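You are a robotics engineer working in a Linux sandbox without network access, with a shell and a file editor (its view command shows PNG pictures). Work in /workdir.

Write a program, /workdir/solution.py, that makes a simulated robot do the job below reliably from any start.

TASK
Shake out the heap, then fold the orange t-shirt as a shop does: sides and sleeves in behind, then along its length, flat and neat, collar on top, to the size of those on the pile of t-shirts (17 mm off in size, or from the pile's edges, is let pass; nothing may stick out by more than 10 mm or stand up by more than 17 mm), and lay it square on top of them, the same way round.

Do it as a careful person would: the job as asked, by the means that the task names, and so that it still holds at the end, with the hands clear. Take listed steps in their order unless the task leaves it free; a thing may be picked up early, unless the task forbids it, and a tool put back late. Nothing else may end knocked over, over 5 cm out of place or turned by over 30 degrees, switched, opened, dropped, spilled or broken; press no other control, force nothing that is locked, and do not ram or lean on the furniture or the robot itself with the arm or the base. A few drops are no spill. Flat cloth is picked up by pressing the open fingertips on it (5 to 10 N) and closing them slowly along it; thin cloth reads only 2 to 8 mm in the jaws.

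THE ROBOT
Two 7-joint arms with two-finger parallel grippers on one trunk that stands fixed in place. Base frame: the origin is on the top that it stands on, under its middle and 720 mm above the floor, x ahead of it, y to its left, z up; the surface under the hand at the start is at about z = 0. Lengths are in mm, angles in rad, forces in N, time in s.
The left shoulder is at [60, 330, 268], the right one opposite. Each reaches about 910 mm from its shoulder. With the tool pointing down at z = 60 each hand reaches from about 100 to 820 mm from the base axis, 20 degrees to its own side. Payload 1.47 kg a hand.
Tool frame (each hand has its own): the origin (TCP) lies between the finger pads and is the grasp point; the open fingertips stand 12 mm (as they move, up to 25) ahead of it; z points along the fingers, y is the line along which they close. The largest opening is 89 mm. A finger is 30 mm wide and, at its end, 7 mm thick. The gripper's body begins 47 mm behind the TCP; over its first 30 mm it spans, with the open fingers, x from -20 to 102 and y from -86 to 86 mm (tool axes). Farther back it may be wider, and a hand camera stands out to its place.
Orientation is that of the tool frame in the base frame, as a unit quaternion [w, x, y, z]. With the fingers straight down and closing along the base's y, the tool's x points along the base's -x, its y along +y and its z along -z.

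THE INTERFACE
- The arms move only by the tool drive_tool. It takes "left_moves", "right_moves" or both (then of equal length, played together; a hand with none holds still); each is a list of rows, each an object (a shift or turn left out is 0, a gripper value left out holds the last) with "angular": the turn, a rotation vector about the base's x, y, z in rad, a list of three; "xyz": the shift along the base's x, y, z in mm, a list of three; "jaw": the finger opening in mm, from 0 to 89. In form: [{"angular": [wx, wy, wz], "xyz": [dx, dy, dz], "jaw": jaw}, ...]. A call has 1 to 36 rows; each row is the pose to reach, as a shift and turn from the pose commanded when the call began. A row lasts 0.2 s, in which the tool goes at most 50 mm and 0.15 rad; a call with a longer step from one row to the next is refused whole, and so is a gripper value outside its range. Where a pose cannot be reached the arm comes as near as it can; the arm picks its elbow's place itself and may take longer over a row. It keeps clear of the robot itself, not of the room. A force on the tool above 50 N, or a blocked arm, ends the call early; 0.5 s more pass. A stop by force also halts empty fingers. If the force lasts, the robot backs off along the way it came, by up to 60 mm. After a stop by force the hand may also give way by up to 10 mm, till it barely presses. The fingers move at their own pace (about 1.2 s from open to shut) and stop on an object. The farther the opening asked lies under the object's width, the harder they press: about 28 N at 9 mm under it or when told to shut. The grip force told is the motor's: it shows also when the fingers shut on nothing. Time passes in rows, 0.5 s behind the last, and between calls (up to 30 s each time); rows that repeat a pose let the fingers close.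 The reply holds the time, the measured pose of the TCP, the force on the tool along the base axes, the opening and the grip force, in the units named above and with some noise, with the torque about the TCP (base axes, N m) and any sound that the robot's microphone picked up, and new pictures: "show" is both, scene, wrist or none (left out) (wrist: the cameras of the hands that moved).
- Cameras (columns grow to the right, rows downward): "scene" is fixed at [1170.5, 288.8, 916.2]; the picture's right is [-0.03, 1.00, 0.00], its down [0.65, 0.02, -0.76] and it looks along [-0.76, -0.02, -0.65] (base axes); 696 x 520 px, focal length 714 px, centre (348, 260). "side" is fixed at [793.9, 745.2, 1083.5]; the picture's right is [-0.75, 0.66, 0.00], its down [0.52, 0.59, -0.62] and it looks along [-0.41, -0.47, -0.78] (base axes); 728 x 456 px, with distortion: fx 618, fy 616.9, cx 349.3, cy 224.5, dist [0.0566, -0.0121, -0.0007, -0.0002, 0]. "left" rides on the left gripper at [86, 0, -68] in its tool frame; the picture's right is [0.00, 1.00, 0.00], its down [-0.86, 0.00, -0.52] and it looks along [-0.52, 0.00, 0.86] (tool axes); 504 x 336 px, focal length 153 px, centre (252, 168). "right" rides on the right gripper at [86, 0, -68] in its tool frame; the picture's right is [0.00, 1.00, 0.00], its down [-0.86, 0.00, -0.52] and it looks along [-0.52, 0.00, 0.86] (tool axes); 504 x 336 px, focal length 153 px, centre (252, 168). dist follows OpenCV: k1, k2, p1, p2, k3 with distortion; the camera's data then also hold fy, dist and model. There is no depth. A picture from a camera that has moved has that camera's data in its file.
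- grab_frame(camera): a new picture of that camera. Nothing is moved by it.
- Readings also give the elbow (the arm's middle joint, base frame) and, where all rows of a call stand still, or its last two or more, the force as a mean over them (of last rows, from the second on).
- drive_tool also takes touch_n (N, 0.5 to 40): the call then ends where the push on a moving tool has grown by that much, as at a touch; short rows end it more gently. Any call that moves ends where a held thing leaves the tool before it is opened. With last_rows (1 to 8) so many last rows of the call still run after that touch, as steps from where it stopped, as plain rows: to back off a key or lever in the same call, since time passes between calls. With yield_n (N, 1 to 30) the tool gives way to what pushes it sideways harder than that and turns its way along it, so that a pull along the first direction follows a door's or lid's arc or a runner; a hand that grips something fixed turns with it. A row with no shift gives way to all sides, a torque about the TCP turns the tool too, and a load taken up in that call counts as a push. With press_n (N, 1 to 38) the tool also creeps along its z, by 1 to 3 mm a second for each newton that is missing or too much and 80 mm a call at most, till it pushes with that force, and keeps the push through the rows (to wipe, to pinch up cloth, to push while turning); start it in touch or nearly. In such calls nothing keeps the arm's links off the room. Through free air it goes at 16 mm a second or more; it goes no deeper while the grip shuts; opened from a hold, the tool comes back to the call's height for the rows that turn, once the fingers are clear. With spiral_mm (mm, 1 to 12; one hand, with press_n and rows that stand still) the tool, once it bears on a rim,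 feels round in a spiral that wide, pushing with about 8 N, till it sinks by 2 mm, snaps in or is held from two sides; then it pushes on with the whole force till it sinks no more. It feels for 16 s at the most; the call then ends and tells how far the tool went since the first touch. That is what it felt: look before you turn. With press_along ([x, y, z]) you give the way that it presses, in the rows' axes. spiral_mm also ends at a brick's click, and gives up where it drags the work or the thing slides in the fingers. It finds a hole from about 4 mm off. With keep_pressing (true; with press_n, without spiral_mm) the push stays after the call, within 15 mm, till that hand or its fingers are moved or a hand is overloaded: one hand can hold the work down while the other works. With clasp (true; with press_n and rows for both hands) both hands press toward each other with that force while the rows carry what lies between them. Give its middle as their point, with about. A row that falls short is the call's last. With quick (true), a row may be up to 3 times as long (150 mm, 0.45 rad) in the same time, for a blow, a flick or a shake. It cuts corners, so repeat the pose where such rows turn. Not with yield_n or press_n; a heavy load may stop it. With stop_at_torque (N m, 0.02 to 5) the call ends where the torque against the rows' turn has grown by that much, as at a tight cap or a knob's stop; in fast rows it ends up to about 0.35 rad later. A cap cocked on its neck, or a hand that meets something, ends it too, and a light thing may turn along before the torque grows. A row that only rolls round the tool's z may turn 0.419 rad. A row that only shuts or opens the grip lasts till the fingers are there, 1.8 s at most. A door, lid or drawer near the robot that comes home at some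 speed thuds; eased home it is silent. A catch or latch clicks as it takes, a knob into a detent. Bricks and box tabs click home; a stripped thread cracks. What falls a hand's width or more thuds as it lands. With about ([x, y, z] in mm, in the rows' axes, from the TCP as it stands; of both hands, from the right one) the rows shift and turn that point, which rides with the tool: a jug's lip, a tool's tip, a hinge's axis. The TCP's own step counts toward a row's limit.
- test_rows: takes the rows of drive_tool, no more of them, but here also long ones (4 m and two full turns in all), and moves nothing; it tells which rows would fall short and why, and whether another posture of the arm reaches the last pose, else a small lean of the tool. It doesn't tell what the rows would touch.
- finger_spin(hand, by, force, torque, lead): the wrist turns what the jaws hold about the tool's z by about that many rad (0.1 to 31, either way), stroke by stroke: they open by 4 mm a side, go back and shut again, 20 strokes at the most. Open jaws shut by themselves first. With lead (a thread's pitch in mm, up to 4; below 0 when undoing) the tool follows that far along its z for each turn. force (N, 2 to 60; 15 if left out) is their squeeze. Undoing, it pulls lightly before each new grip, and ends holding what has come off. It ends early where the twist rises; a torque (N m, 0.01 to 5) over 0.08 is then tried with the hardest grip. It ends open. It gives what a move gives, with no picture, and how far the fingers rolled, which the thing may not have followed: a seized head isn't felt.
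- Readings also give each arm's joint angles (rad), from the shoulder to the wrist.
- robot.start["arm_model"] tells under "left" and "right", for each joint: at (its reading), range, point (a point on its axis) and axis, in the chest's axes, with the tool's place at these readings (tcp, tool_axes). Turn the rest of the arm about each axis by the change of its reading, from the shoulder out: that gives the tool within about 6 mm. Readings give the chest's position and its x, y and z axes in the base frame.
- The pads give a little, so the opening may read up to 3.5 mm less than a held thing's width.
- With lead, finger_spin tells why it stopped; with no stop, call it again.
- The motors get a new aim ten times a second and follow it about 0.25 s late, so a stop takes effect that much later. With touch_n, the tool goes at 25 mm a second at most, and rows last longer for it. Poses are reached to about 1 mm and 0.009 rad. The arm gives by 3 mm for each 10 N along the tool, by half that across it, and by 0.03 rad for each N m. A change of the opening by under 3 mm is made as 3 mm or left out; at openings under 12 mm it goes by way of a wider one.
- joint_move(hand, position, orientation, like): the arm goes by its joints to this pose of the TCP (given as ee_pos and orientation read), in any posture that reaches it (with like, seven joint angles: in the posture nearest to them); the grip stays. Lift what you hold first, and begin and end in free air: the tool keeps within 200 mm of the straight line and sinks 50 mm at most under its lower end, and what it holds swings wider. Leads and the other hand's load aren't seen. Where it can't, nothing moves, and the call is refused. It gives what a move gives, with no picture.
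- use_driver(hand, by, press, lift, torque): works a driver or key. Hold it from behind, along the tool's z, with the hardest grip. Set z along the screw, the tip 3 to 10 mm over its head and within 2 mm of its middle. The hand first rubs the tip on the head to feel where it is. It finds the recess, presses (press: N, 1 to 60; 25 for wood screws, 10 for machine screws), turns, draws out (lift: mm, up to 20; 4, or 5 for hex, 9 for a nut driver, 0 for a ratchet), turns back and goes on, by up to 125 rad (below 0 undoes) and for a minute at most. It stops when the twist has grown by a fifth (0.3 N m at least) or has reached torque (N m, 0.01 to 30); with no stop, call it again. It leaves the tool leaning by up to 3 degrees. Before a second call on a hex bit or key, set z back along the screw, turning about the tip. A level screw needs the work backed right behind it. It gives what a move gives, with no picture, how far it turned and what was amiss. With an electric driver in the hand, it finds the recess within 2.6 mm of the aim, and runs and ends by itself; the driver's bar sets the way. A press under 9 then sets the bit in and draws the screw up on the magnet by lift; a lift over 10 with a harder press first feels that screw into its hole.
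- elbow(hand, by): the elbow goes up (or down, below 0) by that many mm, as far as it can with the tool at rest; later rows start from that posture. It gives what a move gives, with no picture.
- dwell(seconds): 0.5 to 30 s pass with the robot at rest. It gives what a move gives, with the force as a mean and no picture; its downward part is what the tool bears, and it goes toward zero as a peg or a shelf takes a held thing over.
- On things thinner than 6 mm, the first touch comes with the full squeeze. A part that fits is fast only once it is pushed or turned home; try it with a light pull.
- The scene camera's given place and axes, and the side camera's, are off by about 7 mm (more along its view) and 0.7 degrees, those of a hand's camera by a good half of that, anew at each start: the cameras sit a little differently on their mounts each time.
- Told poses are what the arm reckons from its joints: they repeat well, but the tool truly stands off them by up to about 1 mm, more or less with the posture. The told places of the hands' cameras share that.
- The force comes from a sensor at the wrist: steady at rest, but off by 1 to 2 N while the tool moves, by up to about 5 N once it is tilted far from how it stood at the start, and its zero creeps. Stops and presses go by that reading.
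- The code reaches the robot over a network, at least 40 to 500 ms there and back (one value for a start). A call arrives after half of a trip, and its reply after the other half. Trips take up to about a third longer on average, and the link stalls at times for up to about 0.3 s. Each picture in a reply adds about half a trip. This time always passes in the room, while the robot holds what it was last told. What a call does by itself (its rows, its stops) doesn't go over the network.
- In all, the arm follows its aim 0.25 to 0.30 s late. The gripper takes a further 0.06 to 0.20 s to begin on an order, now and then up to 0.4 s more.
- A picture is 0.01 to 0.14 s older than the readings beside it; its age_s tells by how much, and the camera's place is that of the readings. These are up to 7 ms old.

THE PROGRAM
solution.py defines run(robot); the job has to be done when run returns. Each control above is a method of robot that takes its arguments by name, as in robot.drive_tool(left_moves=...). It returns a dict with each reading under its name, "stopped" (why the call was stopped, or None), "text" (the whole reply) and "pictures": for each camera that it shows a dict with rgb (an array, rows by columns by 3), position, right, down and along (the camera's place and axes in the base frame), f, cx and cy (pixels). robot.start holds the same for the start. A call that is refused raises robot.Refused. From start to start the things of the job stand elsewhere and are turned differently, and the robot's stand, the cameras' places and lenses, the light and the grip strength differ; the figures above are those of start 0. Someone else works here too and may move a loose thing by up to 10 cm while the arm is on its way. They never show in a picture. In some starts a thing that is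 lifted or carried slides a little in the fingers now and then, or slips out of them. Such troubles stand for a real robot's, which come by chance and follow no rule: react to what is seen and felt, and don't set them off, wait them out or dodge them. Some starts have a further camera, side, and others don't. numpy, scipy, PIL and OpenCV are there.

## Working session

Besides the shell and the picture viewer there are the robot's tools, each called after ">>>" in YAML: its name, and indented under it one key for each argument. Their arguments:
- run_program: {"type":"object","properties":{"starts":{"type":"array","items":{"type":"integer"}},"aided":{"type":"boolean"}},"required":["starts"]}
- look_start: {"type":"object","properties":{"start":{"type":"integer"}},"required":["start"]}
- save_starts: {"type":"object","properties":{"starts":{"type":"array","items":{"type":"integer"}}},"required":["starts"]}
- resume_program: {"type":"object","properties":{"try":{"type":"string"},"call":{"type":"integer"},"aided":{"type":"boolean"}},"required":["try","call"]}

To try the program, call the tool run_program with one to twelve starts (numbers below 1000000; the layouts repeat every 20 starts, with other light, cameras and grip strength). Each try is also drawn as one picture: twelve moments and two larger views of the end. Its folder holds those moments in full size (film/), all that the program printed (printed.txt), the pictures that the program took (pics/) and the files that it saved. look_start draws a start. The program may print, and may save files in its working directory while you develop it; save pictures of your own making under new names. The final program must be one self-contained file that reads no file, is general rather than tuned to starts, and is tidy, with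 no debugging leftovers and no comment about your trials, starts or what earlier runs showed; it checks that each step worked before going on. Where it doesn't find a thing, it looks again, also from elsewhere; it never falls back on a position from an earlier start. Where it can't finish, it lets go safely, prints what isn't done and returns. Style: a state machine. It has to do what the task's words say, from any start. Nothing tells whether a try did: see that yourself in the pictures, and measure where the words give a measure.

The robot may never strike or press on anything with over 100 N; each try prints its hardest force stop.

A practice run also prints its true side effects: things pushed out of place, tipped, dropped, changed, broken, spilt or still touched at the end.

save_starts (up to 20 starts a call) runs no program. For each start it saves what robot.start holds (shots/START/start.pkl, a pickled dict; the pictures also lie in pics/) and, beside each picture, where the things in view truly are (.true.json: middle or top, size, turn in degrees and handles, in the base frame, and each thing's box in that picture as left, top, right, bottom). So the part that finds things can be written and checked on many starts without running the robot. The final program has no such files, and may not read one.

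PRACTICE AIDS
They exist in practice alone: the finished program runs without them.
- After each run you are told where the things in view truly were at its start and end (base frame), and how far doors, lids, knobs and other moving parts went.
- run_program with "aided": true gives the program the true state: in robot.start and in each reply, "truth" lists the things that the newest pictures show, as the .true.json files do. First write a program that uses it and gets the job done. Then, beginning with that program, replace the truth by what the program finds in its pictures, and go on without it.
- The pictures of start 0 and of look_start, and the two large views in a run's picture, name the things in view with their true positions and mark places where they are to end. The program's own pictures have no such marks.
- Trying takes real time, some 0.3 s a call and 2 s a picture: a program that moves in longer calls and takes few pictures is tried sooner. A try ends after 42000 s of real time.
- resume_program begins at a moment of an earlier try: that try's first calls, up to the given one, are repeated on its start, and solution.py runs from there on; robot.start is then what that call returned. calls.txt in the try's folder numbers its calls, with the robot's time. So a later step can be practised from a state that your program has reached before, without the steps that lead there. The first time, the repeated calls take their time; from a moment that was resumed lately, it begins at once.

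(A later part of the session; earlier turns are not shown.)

View /workdir/view/top.jpg

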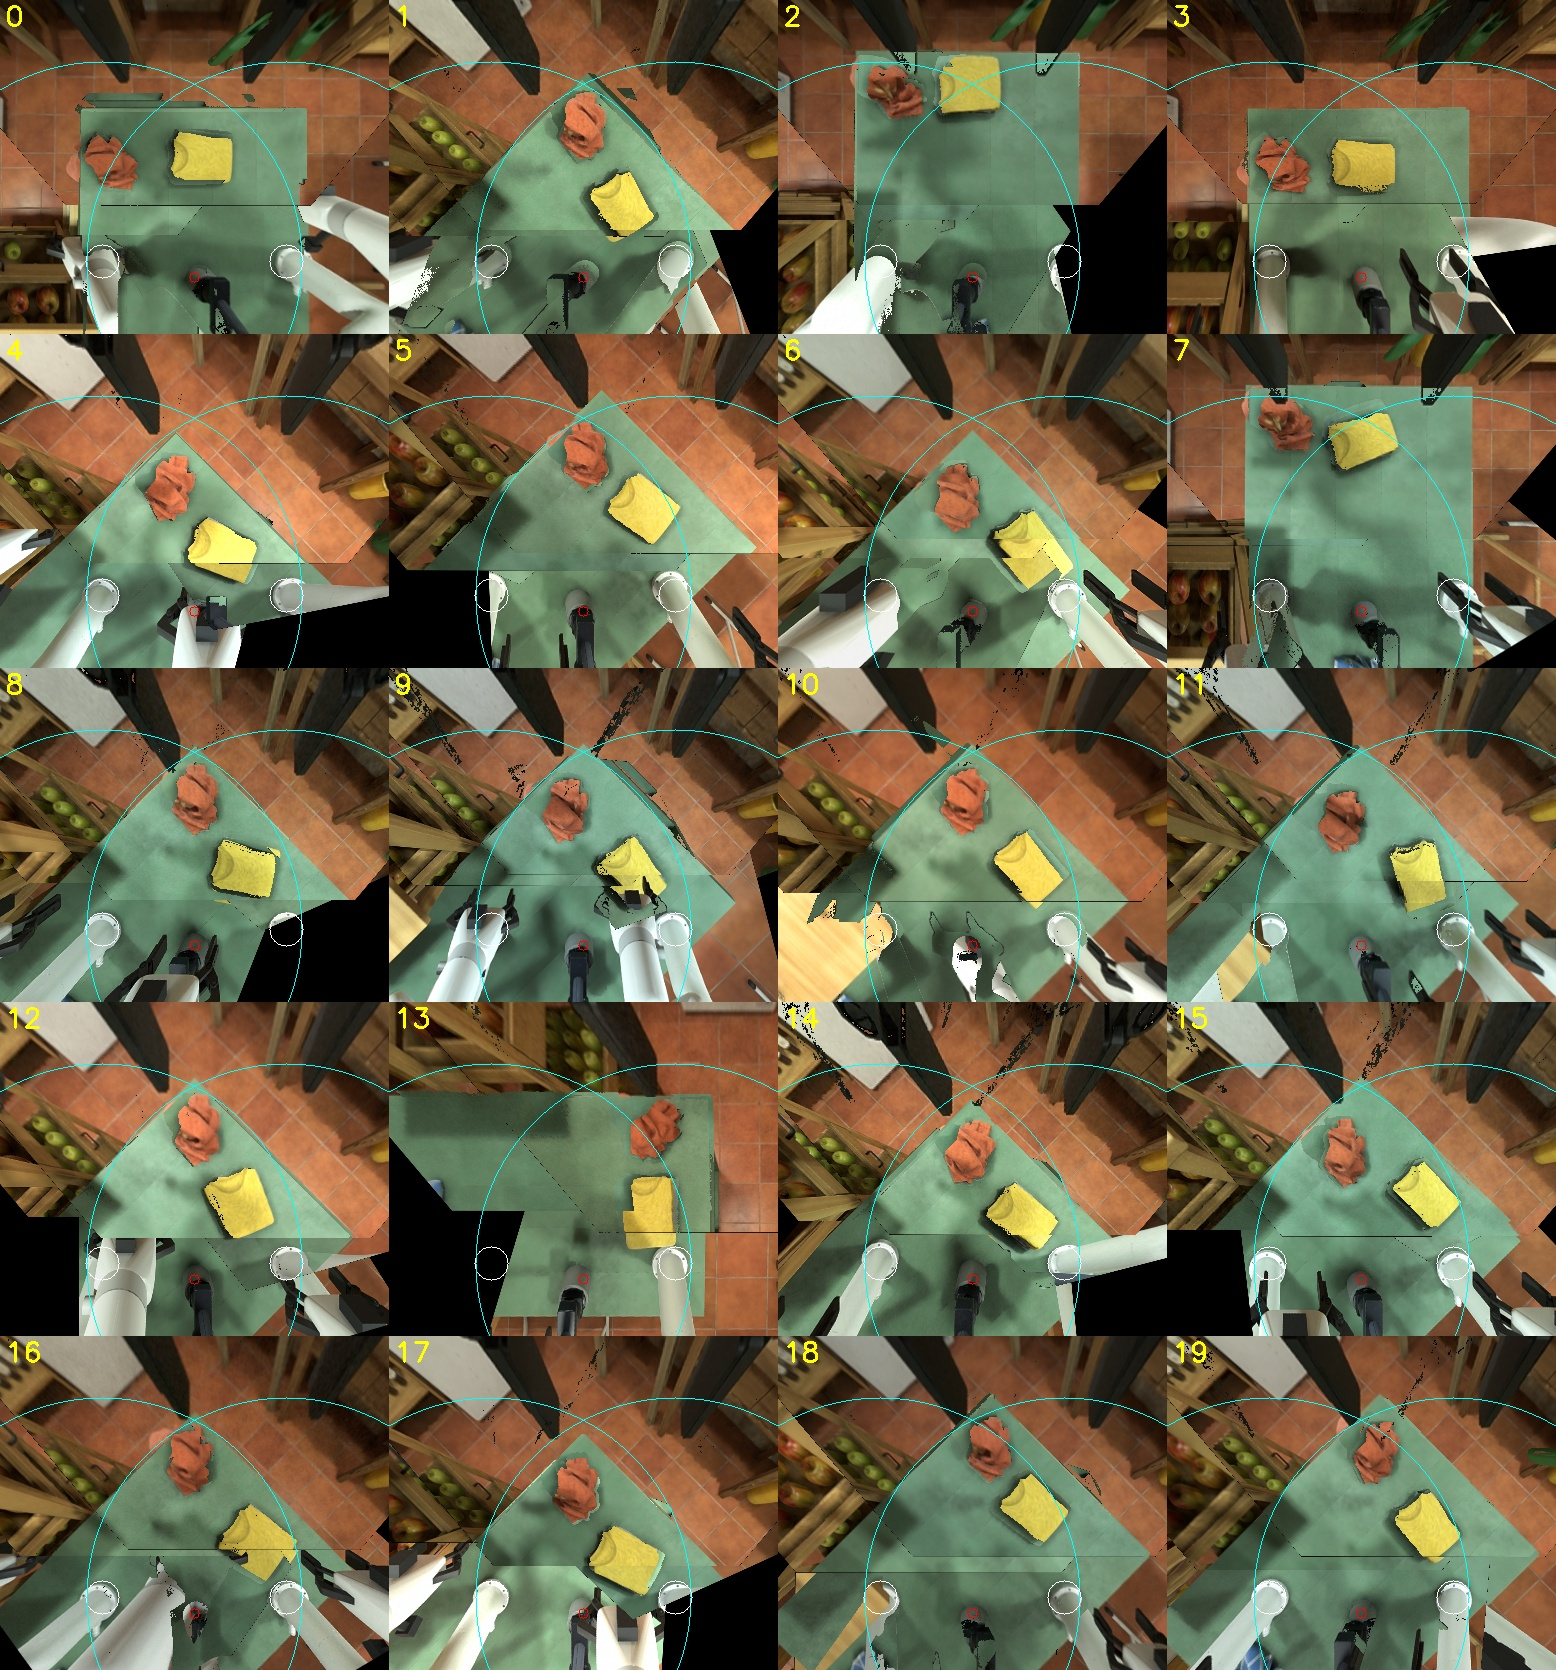

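```bash
cd /workdir; cat > dev/lib0.py <<'EOF'
import numpy as np, cv2, time, json
from scipy.spatial.transform import Rotation as Rot
HANDS=('left','right')
def quat_rot(q): return Rot.from_quat([q[1],q[2],q[3],q[0]])
def tool(z,y):
    z=np.array(z,float); z/=np.linalg.norm(z); y=np.array(y,float); y-=z*(y@z); y/=np.linalg.norm(y)
    return Rot.from_matrix(np.column_stack([np.cross(y,z),y,z]))
def down(yaw=0.,tilt=0.):
    return Rot.from_euler('z',yaw)*Rot.from_euler('y',-tilt)*tool([0,0,-1],[0,1,0])
class Bot:
    def __init__(s,robot):
        s.r=robot; s.last=dict(robot.start); s.t0=time.time(); s.n=0
    def pos(s,h): return np.array(s.last[h+'_ee_pos'],float)
    def rot(s,h): return quat_rot(s.last[h+'_orientation'])
    def note(s,r,what=''):
        s.last.update(r); s.n+=1
        L=s.last
        print(f"[{s.n} t={L['t']:.1f} real={time.time()-s.t0:.0f}] {what} stop={r.get('stopped')}",*[f"{h[0]}:{np.round(s.pos(h)).astype(int).tolist()} w{L[h+'_width']} F{L[h+'_wrist_force']}" for h in HANDS],flush=True)
        return r
    def drive(s,what='',**k):
        return s.note(s.r.drive_tool(**k),what)
    def path(s,paths,what='',**k):
        """paths: hand -> list of (pos, rot, jaw) absolute rows"""
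        n=len(next(iter(paths.values()))); r=None
        for a in range(0,n,36):
            kw=dict(k)
            for h,rows in paths.items():
                p0,r0=s.pos(h),s.rot(h); out=[]
                for p,R,j in rows[a:a+36]:
                    row={'xyz':(np.array(p)-p0).tolist(),'angular':(R*r0.inv()).as_rotvec().tolist()}
                    if j is not None: row['jaw']=float(j)
                    out.append(row)
                kw[h+'_moves']=out
            r=s.drive(what,**kw)
            if r['stopped']: break
        return r
    def go(s,step=45,ang=.14,what='go',**k):
        """left=[(pos,rot,jaw),...] way points"""
        way={h:k.pop(h) for h in HANDS if h in k}
        way={h:(w if isinstance(w,list) else [w]) for h,w in way.items()}
        cur={h:(s.pos(h),s.rot(h)) for h in way}; rows={h:[] for h in way}
        for i in range(max(len(w) for w in way.values())):
            n=1; seg={}
            for h,w in way.items():
                p,R,j=(list(w[min(i,len(w)-1)])+[None,None])[:3]
                p=cur[h][0] if p is None else np.array(p,float); R=cur[h][1] if R is None else R
                d=(R*cur[h][1].inv()).as_rotvec()
                n=max(n,int(np.ceil(np.linalg.norm(p-cur[h][0])/step)),int(np.ceil(np.linalg.norm(d)/ang))); seg[h]=(p,R,j,d)
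            for h,(p,R,j,d) in seg.items():
                for a in range(1,n+1): rows[h].append((cur[h][0]+(p-cur[h][0])*a/n,Rot.from_rotvec(d*a/n)*cur[h][1],j))
                cur[h]=(p,R)
        return s.path(rows,what,**k)
    def jaw(s,n=1,**k):
        return s.drive('jaw',**{h+'_moves':[{'jaw':float(j)}]*n for h,j in k.items()})
    def snap(s,cam):
        r=s.r.grab_frame(camera=cam); s.n+=1
        print(f'[{s.n} real={time.time()-s.t0:.0f}] snap',cam,[t for t in r.get('truth',[]) if 'orange' in t['name']],flush=True)
        return r['pictures'][cam]
def thing(tr,name):
    if isinstance(tr,dict): tr=tr['things']
    return [t for t in tr if name in t['name']][0]
EOF
cat > dev/e1.py <<'EOF'
def run(robot):
    b=Bot(robot)
    print(robot.start['truth'])
    t=thing(robot.start['truth'],'orange'); c=np.array(t['centre'])
    b.go(left=((c[0]-60,c[1],230),down(0,0)),right=((350,-250,350),down()))
    b.snap('left')
    b.go(left=[((c[0],c[1],150),down(0,0),70),((c[0],c[1],60),None,70)])
    b.jaw(left=0)
    print(b.last['text'])
    b.go(left=[((c[0]-50,c[1],350),None),((420,150,620),down(-.3,0.9))])
    print(b.last['text'])
    b.snap('scene'); b.snap('side')
    b.go(right=((350,-250,300),down(1.2,0.9)))
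    b.snap('right')
    b.snap('left')
EOF
cat dev/lib0.py dev/e1.py > solution.py
```

```text
(no output)
```

>>> run_program:
  starts: [2]
  aided: true

```text
start 2: the program ran to its end; ended at 15 s after 10 calls; force stops 0; side effects: pressed on apple rack with the arm or base; picture: runs/002_start2/film.png
truly, at the start (base frame, mm): orange t-shirt middle [658.0, 272.0, 32.0], its own corners (two of the hem, then the upper outer ends) [[683.0, 196.0, 1.0], [656.0, 264.0, 1.0], [741.0, 345.0, 1.0], [598.0, 199.0, 1.0]], the middle of its top edge [658.0, 359.0, 5.0], 21% lying open; apple middle [193.0, 554.0, 79.0], turned 58.0 degrees; folded yellow t-shirt middle [664.0, 16.0, 31.0], turned 2.0 degrees; folded grey t-shirt middle [670.0, 26.0, 10.0], turned -1.0 degrees; apple middle [189.0, 653.0, 78.0], turned -37.0 degrees; apple middle [97.0, 554.0, 76.0], turned -161.0 degrees; apple middle [192.0, 751.0, 76.0], turned -171.0 degrees; apple middle [97.0, 652.0, 78.0], turned 14.0 degrees
truly, at the end (base frame, mm): orange t-shirt middle [658.0, 272.0, 32.0], its own corners (two of the hem, then the upper outer ends) [[683.0, 196.0, 1.0], [656.0, 264.0, 1.0], [741.0, 345.0, 1.0], [598.0, 199.0, 1.0]], the middle of its top edge [658.0, 359.0, 5.0], 21% lying open; folded yellow t-shirt middle [664.0, 16.0, 31.0], turned 2.0 degrees; folded grey t-shirt middle [670.0, 26.0, 10.0], turned -1.0 degrees
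_ee_pos: [605.4, 268.7, 276.2]
left_orientation: [0.005, 0.004, 1.0, -0.001]
left_wrist_force: [-0.3, -0.4, -0.1]
left_torque: [0.04, -0.03, 0.01]
left_width: 0.0
left_gripper_force: 23.2
left_joint angles: [-2.112, -0.464, 1.983, 1.59, 0.438, 1.363, 2.955]
left_elbow: [177.9, 226.1, 521.0]
right_ee_pos: [349.8, -250.1, 350.4]
right_orientation: [0.0, 0.0, 1.0, 0.001]
right_wrist_force: [0.3, -0.3, -0.4]
right_torque: [0.04, 0.04, 0.01]
right_width: 88.8
right_gripper_force: 0.0
right_joint angles: [0.304, -0.599, -0.024, 2.227, -0.012, 1.513, -2.859]
right_elbow: [-56.1, -368.2, 539.9]
left joints allow a turn about the tool's z of: [6.283, -0.349]
the left upper arm leant on something, up to 76 N
chest position: [-0.1, 0.0, 268.0]
chest axes: [[1.0, 0.0, 0.0], [0.0, 1.0, 0.0], [0.0, 0.0, 1.0]]
hardest press of base, trunk or arm so far: 173 N
stops so far: 2
stopped in row 3 (left hand): the arm was blocked (upper arm on something outside); the commanded pose is now the measured one
[6 real=48] snap scene [{'name': 'orange t-shirt', 'centre': [658.0, 272.0, 32.0], 'corners': [[580.0, 177.0, 3.0], [635.0, 161.0, 4.0], [760.0, 348.0, 8.0], [675.0, 379.0, 2.0]], 'top_z': 111.0, 'own_corners': [[683.0, 196.0, 1.0], [656.0, 264.0, 1.0], [741.0, 345.0, 1.0], [598.0, 199.0, 1.0]], 'lies_open': 0.21, 'neck': [658.0, 359.0, 5.0]}]
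[7 real=51] snap side [{'name': 'orange t-shirt', 'centre': [658.0, 272.0, 32.0], 'corners': [[580.0, 177.0, 3.0], [635.0, 161.0, 4.0], [760.0, 348.0, 8.0], [675.0, 379.0, 2.0]], 'top_z': 111.0, 'own_corners': [[683.0, 196.0, 1.0], [656.0, 264.0, 1.0], [741.0, 345.0, 1.0], [598.0, 199.0, 1.0]], 'lies_open': 0.21, 'neck': [658.0, 359.0, 5.0]}]
[8 t=14.6 real=65] go stop=None l:[606, 268, 276] w0.0 F[-0.1, 0.0, 0.0] r:[350, -249, 308] w88.8 F[0.3, -0.1, -1.0]
[9 real=67] snap right [{'name': 'orange t-shirt', 'centre': [658.0, 272.0, 32.0], 'corners': [[580.0, 177.0, 3.0], [635.0, 161.0, 4.0], [760.0, 348.0, 8.0], [675.0, 379.0, 2.0]], 'top_z': 111.0, 'own_corners': [[683.0, 196.0, 1.0], [656.0, 264.0, 1.0], [741.0, 345.0, 1.0], [598.0, 199.0, 1.0]], 'lies_open': 0.21, 'neck': [658.0, 359.0, 5.0]}]
[10 real=69] snap left [{'name': 'orange t-shirt', 'centre': [658.0, 272.0, 32.0], 'corners': [[580.0, 177.0, 3.0], [635.0, 161.0, 4.0], [760.0, 348.0, 8.0], [675.0, 379.0, 2.0]], 'top_z': 111.0, 'own_corners': [[683.0, 196.0, 1.0], [656.0, 264.0, 1.0], [741.0, 345.0, 1.0], [598.0, 199.0, 1.0]], 'lies_open': 0.21, 'neck': [658.0, 359.0, 5.0]}]
```

```bash
cd /workdir; ls -R runs/002_start2 | head -60; cat runs/002_start2/calls.txt; cut -c1-260 runs/002_start2/printed.txt | head -40
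```

```text
runs/002_start2:
calls.txt
film
film.png
pics
printed.txt
solution.py

runs/002_start2/film:
00_0s.png
01_0s.png
02_7s.png
03_7s.png
04_7s.png
05_7s.png
06_11s.png
07_11s.png
08_11s.png
09_11s.png
10_15s.png
11_15s.png

runs/002_start2/pics:
000_left.json
000_left.png
000_right.json
000_right.png
000_scene.json
000_scene.png
000_side.json
000_side.png
002_left.json
002_left.png
007_scene.json
007_scene.png
008_side.json
008_side.png
010_right.json
010_right.png
011_left.json
011_left.png
1 4.4 s drive_tool
2 4.6 s grab_frame
3 7.1 s drive_tool
4 9.9 s drive_tool
5 11.1 s drive_tool
6 11.3 s grab_frame
7 11.7 s grab_frame
8 14.6 s drive_tool
9 14.8 s grab_frame
10 15.0 s grab_frame
[{'name': 'orange t-shirt', 'centre': [658.0, 272.0, 32.0], 'corners': [[580.0, 177.0, 3.0], [635.0, 161.0, 4.0], [760.0, 348.0, 8.0], [675.0, 379.0, 2.0]], 'top_z': 111.0, 'own_corners': [[683.0, 196.0, 1.0], [656.0, 264.0, 1.0], [741.0, 345.0, 1.0], [598.0, 
[1 t=4.4 real=18] go stop=None l:[598, 273, 230] w88.8 F[-0.2, -0.3, -0.1] r:[350, -250, 350] w88.8 F[0.1, 0.1, -0.2]
[2 real=20] snap left [{'name': 'orange t-shirt', 'centre': [658.0, 272.0, 32.0], 'corners': [[580.0, 177.0, 3.0], [635.0, 161.0, 4.0], [760.0, 348.0, 8.0], [675.0, 379.0, 2.0]], 'top_z': 111.0, 'own_corners': [[683.0, 196.0, 1.0], [656.0, 264.0, 1.0], [741.0,
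[3 t=7.1 real=29] go stop=stopped in row 2 (left hand): the arm was blocked (upper arm on something outside); the commanded pose is now the measured one l:[604, 268, 225] w69.9 F[-0.2, -0.1, -0.1] r:[350, -250, 350] w88.8 F[0.3, 0.0, -0.4]
[4 t=9.9 real=41] jaw stop=None l:[605, 266, 224] w0.0 F[0.0, -0.4, -0.2] r:[350, -250, 350] w88.8 F[0.5, -0.1, -0.4]
t: 9.9
left_ee_pos: [604.9, 265.8, 223.7]
left_orientation: [0.001, 0.004, 1.0, -0.001]
left_wrist_force: [0.0, -0.4, -0.2]
left_mean force: [0.03, -0.21, -0.09]
left_torque: [0.06, 0.0, 0.0]
left_width: 0.0
left_gripper_force: 22.8
left_joint angles: [-2.114, -0.501, 2.021, 1.698, 0.475, 1.246, 2.934]
left_elbow: [182.9, 217.0, 514.0]
right_ee_pos: [349.7, -250.3, 350.4]
right_orientation: [-0.001, 0.0, 1.0, 0.001]
right_wrist_force: [0.5, -0.1, -0.4]
right_mean force: [0.26, 0.01, -0.32]
right_torque: [0.01, 0.07, 0.0]
right_width: 88.8
right_gripper_force: 0.1
right_joint angles: [0.304, -0.599, -0.024, 2.227, -0.012, 1.513, -2.859]
right_elbow: [-56.1, -368.2, 539.9]
left joints allow a turn about the tool's z of: [6.283, -0.349]
the left upper arm leant on something, up to 29 N
chest position: [-0.1, -0.1, 268.0]
chest axes: [[1.0, 0.0, -0.0001], [0.0, 1.0, -0.0001], [0.0001, 0.0001, 1.0]]
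hardest press of base, trunk or arm so far: 173 N
stops so far: 1
[5 t=11.1 real=46] go stop=stopped in row 3 (left hand): the arm was blocked (upper arm on something outside); the commanded pose is now the measured one l:[605, 269, 276] w0.0 F[-0.3, -0.4, -0.1] r:[350, -250, 350] w88.8 F[0.3, -0.3, -0.4]
t: 11.1
left_ee_pos: [605.4, 268.7, 276.2]
left_orientation: [0.005, 0.004, 1.0, -0.001]
left_wrist_force: [-0.3, -0.4, -0.1]
left_torque: [0.04, -0.03, 0.01]
left_width: 0.0
left_gripper_force: 23.2
left_joint angles: [-2.112, -0.464, 1.983, 1.59, 0.438, 1.363, 2.955]
left_elbow: [177.9, 226.1, 521.0]
```

View /workdir/runs/002_start2/film.png

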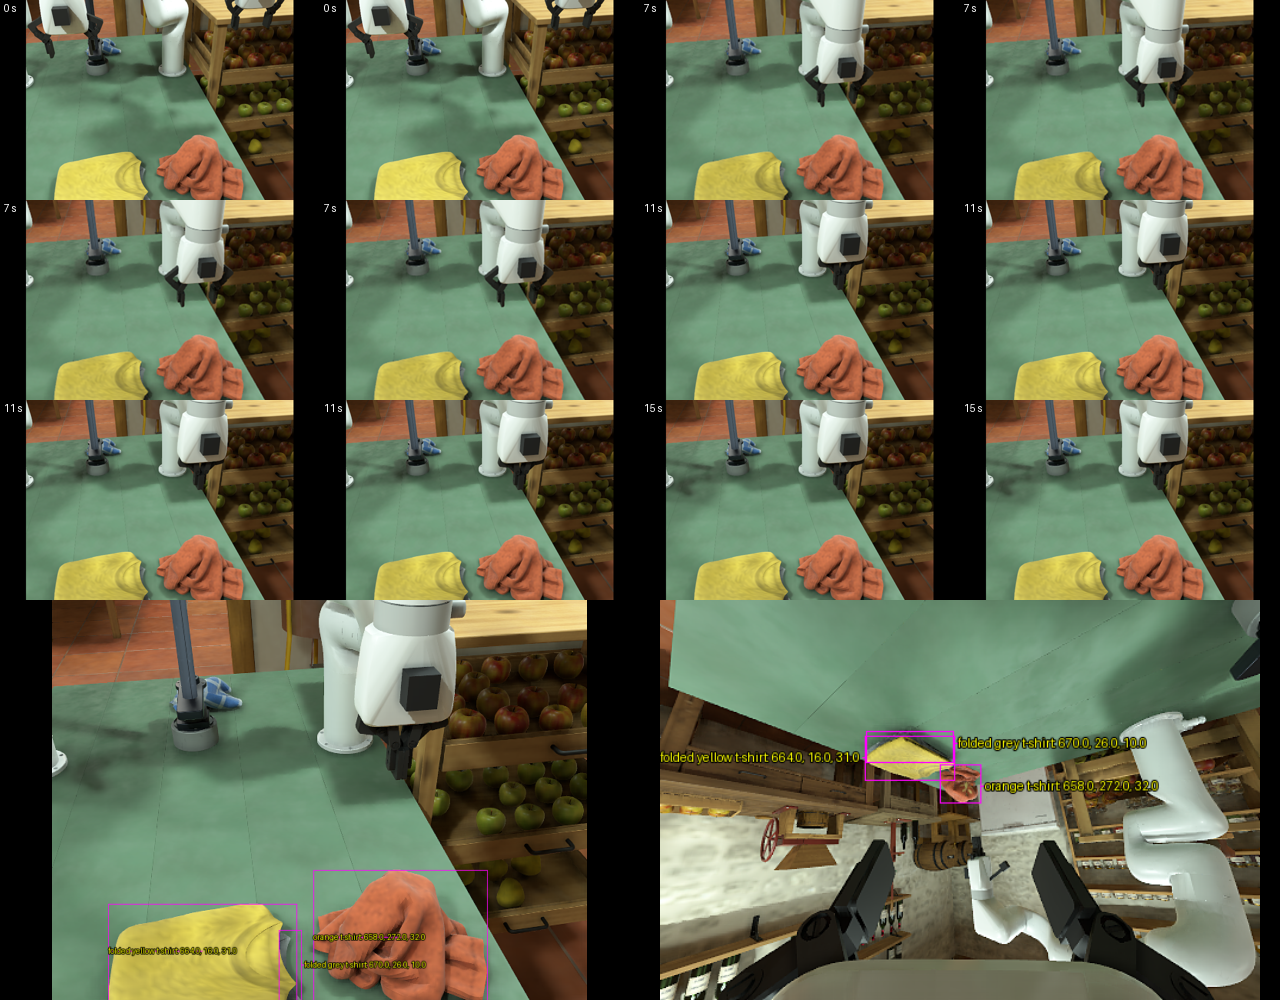

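```bash
cd /workdir; which gcc g++ cc clang tcc rustc go as ld; python3 -m pip list 2>/dev/null | head -40; python3 - <<'EOF'
import cv2,numpy as np
a=cv2.imread('runs/002_start2/pics/002_left.png'); b=cv2.imread('runs/002_start2/pics/008_side.png');c=cv2.imread('runs/002_start2/pics/000_side.png')
a=cv2.resize(a,None,fx=2.888,fy=2.888,interpolation=cv2.INTER_CUBIC)[:600]
a=cv2.resize(a,(1456,600))
cv2.imwrite('view/a.jpg',np.vstack([a,np.hstack([c,b])]))
EOF
```

```text
which: no gcc in (/usr/local/sbin:/usr/local/bin:/usr/sbin:/usr/bin:/sbin:/bin)
which: no g++ in (/usr/local/sbin:/usr/local/bin:/usr/sbin:/usr/bin:/sbin:/bin)
which: no cc in (/usr/local/sbin:/usr/local/bin:/usr/sbin:/usr/bin:/sbin:/bin)
which: no clang in (/usr/local/sbin:/usr/local/bin:/usr/sbin:/usr/bin:/sbin:/bin)
which: no tcc in (/usr/local/sbin:/usr/local/bin:/usr/sbin:/usr/bin:/sbin:/bin)
which: no rustc in (/usr/local/sbin:/usr/local/bin:/usr/sbin:/usr/bin:/sbin:/bin)
which: no go in (/usr/local/sbin:/usr/local/bin:/usr/sbin:/usr/bin:/sbin:/bin)
which: no as in (/usr/local/sbin:/usr/local/bin:/usr/sbin:/usr/bin:/sbin:/bin)
which: no ld in (/usr/local/sbin:/usr/local/bin:/usr/sbin:/usr/bin:/sbin:/bin)
```

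View /workdir/view/a.jpg

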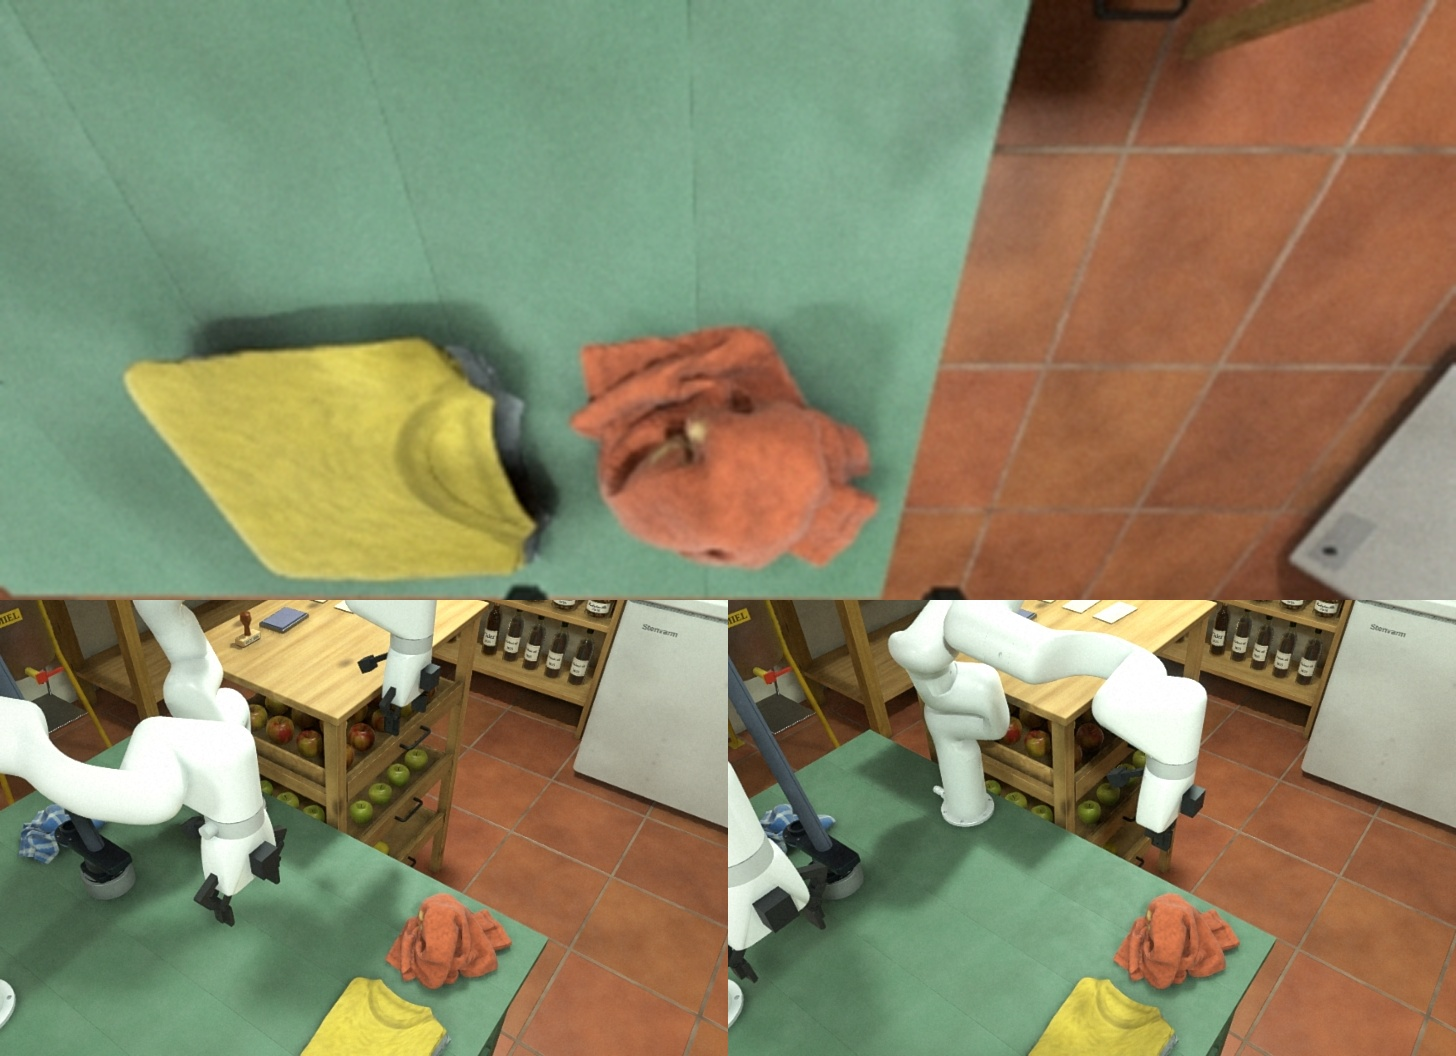

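```bash
cd /workdir; python3 - <<'EOF'
s=open('dev/lib0.py').read()
s=s.replace("tool([0,0,-1],[0,1,0])","tool([0,0,-1],[0,-1,0])")
s=s.replace("F{L[h+'_wrist_force']}\"","F{L[h+'_wrist_force']} q{np.round(L[h+'_joint angles'],1).tolist()}\"")
s+='''
SH={'left':np.array([60,330.]),'right':np.array([60,-330.])}
def unwind(b,L,R):
    """turn both hands from camera-inward to camera-outward"""
    way={}
    for h,sg,P in(('left',1,L),('right',-1,R)):
        q7=b.last[h+'_joint angles'][6]*sg
        p=b.pos(h); az=np.arctan2(*(p[:2]-SH[h])[::-1]); y0=az+q7
        X=b.rot(h).as_matrix()[:,0]; y1=np.arctan2(X[1],X[0]); y0=y1+2*np.pi*np.round((y0-y1)/2/np.pi)
        way[h]=[(p+(np.array(P[0])-p)*a,down(y0+(P[1]-y0)*a)) for a in np.linspace(0,1,7)[1:]]
    b.go(**way)
'''
open('dev/lib0.py','w').write(s)
EOF
cat > dev/e1.py <<'EOF'
def run(robot):
    b=Bot(robot)
    t=thing(robot.start['truth'],'orange'); c=np.array(t['centre'])
    unwind(b,((c[0],c[1],280),0),((350,-250,380),0))
    b.snap('left')
    b.go(left=[((c[0],c[1],150),down(0,0),70),((c[0],c[1],60),None,70)])
    b.jaw(left=0)
    print(b.last['text'])
    b.go(left=[((c[0]-50,c[1],350),None),((450,150,620),down(-.3,0.9))],right=[((350,-250,380),None),((350,-300,350),down(1.3,1.2))])
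    print(b.last['text'])
    b.snap('scene'); b.snap('side')
    b.snap('right')
    b.snap('left')
EOF
cat dev/lib0.py dev/e1.py > solution.py
```

```text
(no output)
```

>>> run_program:
  starts: [2,7]
  aided: true

```text
start 2: the program ran to its end; ended at 17 s after 9 calls; force stops 0; side effects: wash tee is still touched; picture: runs/003_start2/film.png
truly, at the start (base frame, mm): orange t-shirt middle [658.0, 272.0, 32.0], its own corners (two of the hem, then the upper outer ends) [[683.0, 196.0, 1.0], [656.0, 264.0, 1.0], [741.0, 345.0, 1.0], [598.0, 199.0, 1.0]], the middle of its top edge [658.0, 359.0, 5.0], 21% lying open; apple middle [193.0, 554.0, 79.0], turned 58.0 degrees; folded yellow t-shirt middle [664.0, 16.0, 31.0], turned 2.0 degrees; folded grey t-shirt middle [670.0, 26.0, 10.0], turned -1.0 degrees; apple middle [189.0, 653.0, 78.0], turned -37.0 degrees; apple middle [97.0, 554.0, 76.0], turned -161.0 degrees; apple middle [192.0, 751.0, 76.0], turned -171.0 degrees; apple middle [97.0, 652.0, 78.0], turned 14.0 degrees
truly, at the end (base frame, mm): orange t-shirt middle [494.0, 128.0, 551.0], its own corners (two of the hem, then the upper outer ends) [[518.0, 69.0, 516.0], [501.0, 123.0, 554.0], [578.0, 146.0, 486.0], [515.0, 55.0, 408.0]], the middle of its top edge [507.0, 164.0, 456.0], 12% lying open
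0.0, 1.0]]
[5 t=15.3 real=280] go stop=None l:[450, 150, 620] w8.1 F[-0.7, 0.6, -1.7] q[-0.1, -0.6, 0.3, 1.8, 0.3, 1.0, -0.1] r:[350, -300, 349] w88.8 F[1.0, -0.2, -0.7] q[0.5, -1.1, -0.9, 2.6, 0.4, 1.1, -1.5]
t: 15.3
left_ee_pos: [449.5, 150.5, 619.5]
left_orientation: [0.067, 0.891, -0.137, 0.428]
left_wrist_force: [-0.7, 0.6, -1.7]
left_torque: [-0.09, -0.14, 0.0]
left_width: 8.1
left_gripper_force: 26.6
left_joint angles: [-0.145, -0.641, 0.346, 1.847, 0.307, 1.011, -0.11]
left_elbow: [-72.0, 292.9, 532.0]
right_ee_pos: [349.9, -299.8, 349.3]
right_orientation: [-0.344, 0.655, 0.5, 0.45]
right_wrist_force: [1.0, -0.2, -0.7]
right_torque: [0.08, 0.02, 0.16]
right_width: 88.8
right_gripper_force: 0.1
right_joint angles: [0.545, -1.143, -0.934, 2.641, 0.389, 1.148, -1.52]
right_elbow: [-135.1, -497.0, 418.0]
left joints allow a turn about the tool's z of: [3.491, -3.665]
right joints allow a turn about the tool's z of: [5.061, -2.269]
chest position: [-0.1, -0.1, 268.0]
chest axes: [[1.0, 0.0, 0.0], [0.0, 1.0, 0.0], [0.0, 0.0, 1.0]]
[6 real=288] snap scene [{'name': 'orange t-shirt', 'centre': [494.0, 129.0, 551.0], 'corners': [[412.0, 153.0, 574.0], [522.0, 40.0, 494.0], [584.0, 162.0, 491.0], [431.0, 186.0, 570.0]], 'top_z': 652.0, 'own_corners': [[519.0, 71.0, 516.0], [501.0, 124.0, 554.0], [579.0, 149.0, 487.0], [519.0, 60.0, 407.0]], 'lies_open': 0.12, 'neck': [509.0, 168.0, 457.0]}]
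[7 real=298] snap side [{'name': 'orange t-shirt', 'centre': [493.0, 128.0, 551.0], 'corners': [[412.0, 153.0, 574.0], [530.0, 48.0, 493.0], [584.0, 158.0, 489.0], [431.0, 187.0, 570.0]], 'top_z': 652.0, 'own_corners': [[517.0, 69.0, 516.0], [500.0, 123.0, 554.0], [579.0, 144.0, 486.0], [518.0, 65.0, 407.0]], 'lies_open': 0.12, 'neck': [506.0, 160.0, 455.0]}]
[8 real=307] snap right [{'name': 'orange t-shirt', 'centre': [494.0, 128.0, 551.0], 'corners': [[412.0, 153.0, 574.0], [518.0, 35.0, 432.0], [583.0, 159.0, 489.0], [431.0, 187.0, 570.0]], 'top_z': 652.0, 'own_corners': [[518.0, 69.0, 517.0], [501.0, 123.0, 554.0], [578.0, 145.0, 486.0], [514.0, 51.0, 409.0]], 'lies_open': 0.12, 'neck': [508.0, 164.0, 456.0]}]
[9 real=317] snap left [{'name': 'orange t-shirt', 'centre': [494.0, 129.0, 551.0], 'corners': [[412.0, 153.0, 574.0], [532.0, 49.0, 494.0], [583.0, 159.0, 488.0], [431.0, 187.0, 570.0]], 'top_z': 652.0, 'own_corners': [[518.0, 69.0, 516.0], [501.0, 123.0, 554.0], [578.0, 146.0, 486.0], [521.0, 65.0, 407.0]], 'lies_open': 0.12, 'neck': [507.0, 163.0, 456.0]}]

start 7: the program ran to its end; ended at 16 s after 9 calls; force stops 0; side effects: wash tee is still touched; picture: runs/003_start7/film.png
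truly, at the start (base frame, mm): orange t-shirt middle [668.0, 273.0, 32.0], its own corners (two of the hem, then the upper outer ends) [[681.0, 195.0, 1.0], [666.0, 266.0, 1.0], [761.0, 333.0, 1.0], [598.0, 210.0, 1.0]], the middle of its top edge [682.0, 359.0, 5.0], 21% lying open; folded yellow t-shirt middle [612.0, 12.0, 31.0], turned 20.0 degrees; folded grey t-shirt middle [614.0, 25.0, 10.0], turned 18.0 degrees; apple middle [193.0, 554.0, 79.0], turned 58.0 degrees; apple middle [189.0, 653.0, 78.0], turned -37.0 degrees
truly, at the end (base frame, mm): orange t-shirt middle [496.0, 130.0, 556.0], its own corners (two of the hem, then the upper outer ends) [[517.0, 70.0, 509.0], [497.0, 122.0, 548.0], [587.0, 148.0, 505.0], [499.0, 58.0, 403.0]], the middle of its top edge [521.0, 156.0, 470.0], 12% lying open
0]]
[5 t=15.1 real=293] go stop=None l:[450, 150, 620] w9.2 F[0.3, 0.5, -1.0] q[-0.6, -0.8, 0.5, 1.8, 0.7, 1.2, -0.4] r:[350, -300, 349] w88.8 F[-0.3, 0.6, 0.9] q[0.7, -1.3, -1.0, 2.6, 0.2, 1.1, -1.4]
t: 15.1
left_ee_pos: [450.2, 150.0, 620.4]
left_orientation: [0.064, 0.891, -0.136, 0.428]
left_wrist_force: [0.3, 0.5, -1.0]
left_torque: [-0.06, 0.02, -0.02]
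left_width: 9.2
left_gripper_force: 24.9
left_joint angles: [-0.613, -0.773, 0.518, 1.808, 0.689, 1.159, -0.354]
left_elbow: [-65.9, 210.0, 510.1]
right_ee_pos: [350.4, -300.3, 349.1]
right_orientation: [-0.345, 0.657, 0.5, 0.446]
right_wrist_force: [-0.3, 0.6, 0.9]
right_torque: [-0.19, 0.03, 0.01]
right_width: 88.8
right_gripper_force: 0.1
right_joint angles: [0.658, -1.288, -0.993, 2.646, 0.211, 1.101, -1.358]
right_elbow: [-129.1, -531.9, 377.0]
left joints allow a turn about the tool's z of: [3.491, -3.665]
right joints allow a turn about the tool's z of: [5.061, -2.269]
chest position: [0.1, -0.1, 267.9]
chest axes: [[1.0, 0.0001, 0.0], [-0.0001, 1.0, 0.0], [0.0, 0.0, 1.0]]
[6 real=301] snap scene [{'name': 'orange t-shirt', 'centre': [497.0, 130.0, 556.0], 'corners': [[414.0, 160.0, 588.0], [520.0, 43.0, 498.0], [595.0, 158.0, 511.0], [435.0, 182.0, 572.0]], 'top_z': 653.0, 'own_corners': [[517.0, 69.0, 510.0], [498.0, 122.0, 549.0], [587.0, 146.0, 506.0], [512.0, 64.0, 405.0]], 'lies_open': 0.12, 'neck': [522.0, 155.0, 471.0]}]
[7 real=310] snap side [{'name': 'orange t-shirt', 'centre': [495.0, 129.0, 556.0], 'corners': [[414.0, 160.0, 588.0], [499.0, 34.0, 490.0], [594.0, 160.0, 510.0], [530.0, 195.0, 545.0]], 'top_z': 652.0, 'own_corners': [[517.0, 70.0, 509.0], [497.0, 122.0, 548.0], [587.0, 149.0, 505.0], [492.0, 54.0, 404.0]], 'lies_open': 0.13, 'neck': [521.0, 157.0, 470.0]}]
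[8 real=320] snap right [{'name': 'orange t-shirt', 'centre': [496.0, 129.0, 556.0], 'corners': [[415.0, 160.0, 588.0], [503.0, 36.0, 489.0], [595.0, 158.0, 510.0], [531.0, 194.0, 544.0]], 'top_z': 652.0, 'own_corners': [[517.0, 69.0, 509.0], [497.0, 122.0, 548.0], [587.0, 146.0, 505.0], [499.0, 59.0, 403.0]], 'lies_open': 0.12, 'neck': [521.0, 155.0, 470.0]}]
[9 real=329] snap left [{'name': 'orange t-shirt', 'centre': [496.0, 130.0, 556.0], 'corners': [[415.0, 160.0, 588.0], [515.0, 43.0, 488.0], [594.0, 161.0, 511.0], [531.0, 196.0, 545.0]], 'top_z': 652.0, 'own_corners': [[518.0, 70.0, 508.0], [498.0, 122.0, 548.0], [587.0, 149.0, 505.0], [504.0, 62.0, 403.0]], 'lies_open': 0.12, 'neck': [523.0, 158.0, 471.0]}]
```

```bash
cd /workdir; ls runs
```

```text
002_start2
003_start2
003_start7
```

```bash
cd /workdir; grep '^\[' runs/003_start2/printed.txt | cut -c1-200; ls -la --time-style=full-iso runs/003_start2 runs/003_start7; cp runs/003_start2/pics/*right.png view/ 2>/dev/null; ls runs/003_start2/pics
```

```text
[1 t=5.7 real=20] go stop=None l:[658, 271, 280] w88.8 F[-0.4, 0.0, -0.2] q[-0.2, 0.5, 0.4, 1.3, -0.2, 1.4, 0.2] r:[350, -250, 380] w88.8 F[0.5, -0.3, -0.2] q[-0.0, -0.6, 0.2, 2.1, 0.1, 1.6, 0.1]
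[2 real=22] snap left [{'name': 'orange t-shirt', 'centre': [658.0, 272.0, 32.0], 'corners': [[580.0, 177.0, 3.0], [635.0, 161.0, 4.0], [760.0, 348.0, 8.0], [675.0, 379.0, 2.0]], 'top_z': 111.0, 'own_
[3 t=7.9 real=46] go stop=None l:[658, 272, 60] w69.9 F[-0.1, -0.2, 0.7] q[-0.2, 0.7, 0.3, 1.6, -0.3, 0.9, 0.3] r:[350, -250, 380] w88.8 F[0.4, 0.2, -0.3] q[-0.0, -0.6, 0.2, 2.1, 0.1, 1.6, 0.1]
[4 t=10.4 real=135] jaw stop=None l:[658, 272, 61] w8.9 F[-0.1, -0.2, 1.2] q[-0.2, 0.7, 0.3, 1.6, -0.3, 0.9, 0.3] r:[350, -250, 380] w88.8 F[0.4, -0.1, -0.2] q[-0.0, -0.6, 0.2, 2.1, 0.1, 1.6, 0.1]
[5 t=15.3 real=280] go stop=None l:[450, 150, 620] w8.1 F[-0.7, 0.6, -1.7] q[-0.1, -0.6, 0.3, 1.8, 0.3, 1.0, -0.1] r:[350, -300, 349] w88.8 F[1.0, -0.2, -0.7] q[0.5, -1.1, -0.9, 2.6, 0.4, 1.1, -1.5]
[6 real=288] snap scene [{'name': 'orange t-shirt', 'centre': [494.0, 129.0, 551.0], 'corners': [[412.0, 153.0, 574.0], [522.0, 40.0, 494.0], [584.0, 162.0, 491.0], [431.0, 186.0, 570.0]], 'top_z': 65
[7 real=298] snap side [{'name': 'orange t-shirt', 'centre': [493.0, 128.0, 551.0], 'corners': [[412.0, 153.0, 574.0], [530.0, 48.0, 493.0], [584.0, 158.0, 489.0], [431.0, 187.0, 570.0]], 'top_z': 652
[8 real=307] snap right [{'name': 'orange t-shirt', 'centre': [494.0, 128.0, 551.0], 'corners': [[412.0, 153.0, 574.0], [518.0, 35.0, 432.0], [583.0, 159.0, 489.0], [431.0, 187.0, 570.0]], 'top_z': 65
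[9 real=317] snap left [{'name': 'orange t-shirt', 'centre': [494.0, 129.0, 551.0], 'corners': [[412.0, 153.0, 574.0], [532.0, 49.0, 494.0], [583.0, 159.0, 488.0], [431.0, 187.0, 570.0]], 'top_z': 652
runs/003_start2:
total 1104
drwxr-xr-x 4 agent agent    4096 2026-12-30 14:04:37.074555088 +0000 .
drwxr-xr-x 5 agent agent    4096 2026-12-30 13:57:39.142555088 +0000 ..
-rw-r--r-- 1 agent agent     177 1970-01-01 00:00:00.000000000 +0000 calls.txt
drwxr-xr-x 2 agent agent    4096 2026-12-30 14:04:37.038555088 +0000 film
-rw-r--r-- 1 agent agent 1093162 1970-01-01 00:00:00.000000000 +0000 film.png
drwxr-xr-x 2 agent agent    4096 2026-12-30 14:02:57.710555088 +0000 pics
-rw-r--r-- 1 agent agent    4262 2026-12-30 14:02:57.730555088 +0000 printed.txt
-rw-r--r-- 1 agent agent    4273 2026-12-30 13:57:36.871510178 +0000 solution.py

runs/003_start7:
total 1144
drwxr-xr-x 4 agent agent    4096 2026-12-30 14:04:57.754555088 +0000 .
drwxr-xr-x 5 agent agent    4096 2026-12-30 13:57:39.142555088 +0000 ..
-rw-r--r-- 1 agent agent     177 1970-01-01 00:00:00.000000000 +0000 calls.txt
drwxr-xr-x 2 agent agent    4096 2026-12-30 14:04:57.714555088 +0000 film
-rw-r--r-- 1 agent agent 1133731 1970-01-01 00:00:00.000000000 +0000 film.png
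drwxr-xr-x 2 agent agent    4096 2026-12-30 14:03:11.217338076 +0000 pics
-rw-r--r-- 1 agent agent    4254 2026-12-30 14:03:11.234555088 +0000 printed.txt
-rw-r--r-- 1 agent agent    4273 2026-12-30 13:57:39.155917560 +0000 solution.py
000_left.json
000_left.png
000_right.json
000_right.png
000_scene.json
000_scene.png
000_side.json
000_side.png
003_left.json
003_left.png
008_scene.json
008_scene.png
009_side.json
009_side.png
010_right.json
010_right.png
011_left.json
011_left.png
```

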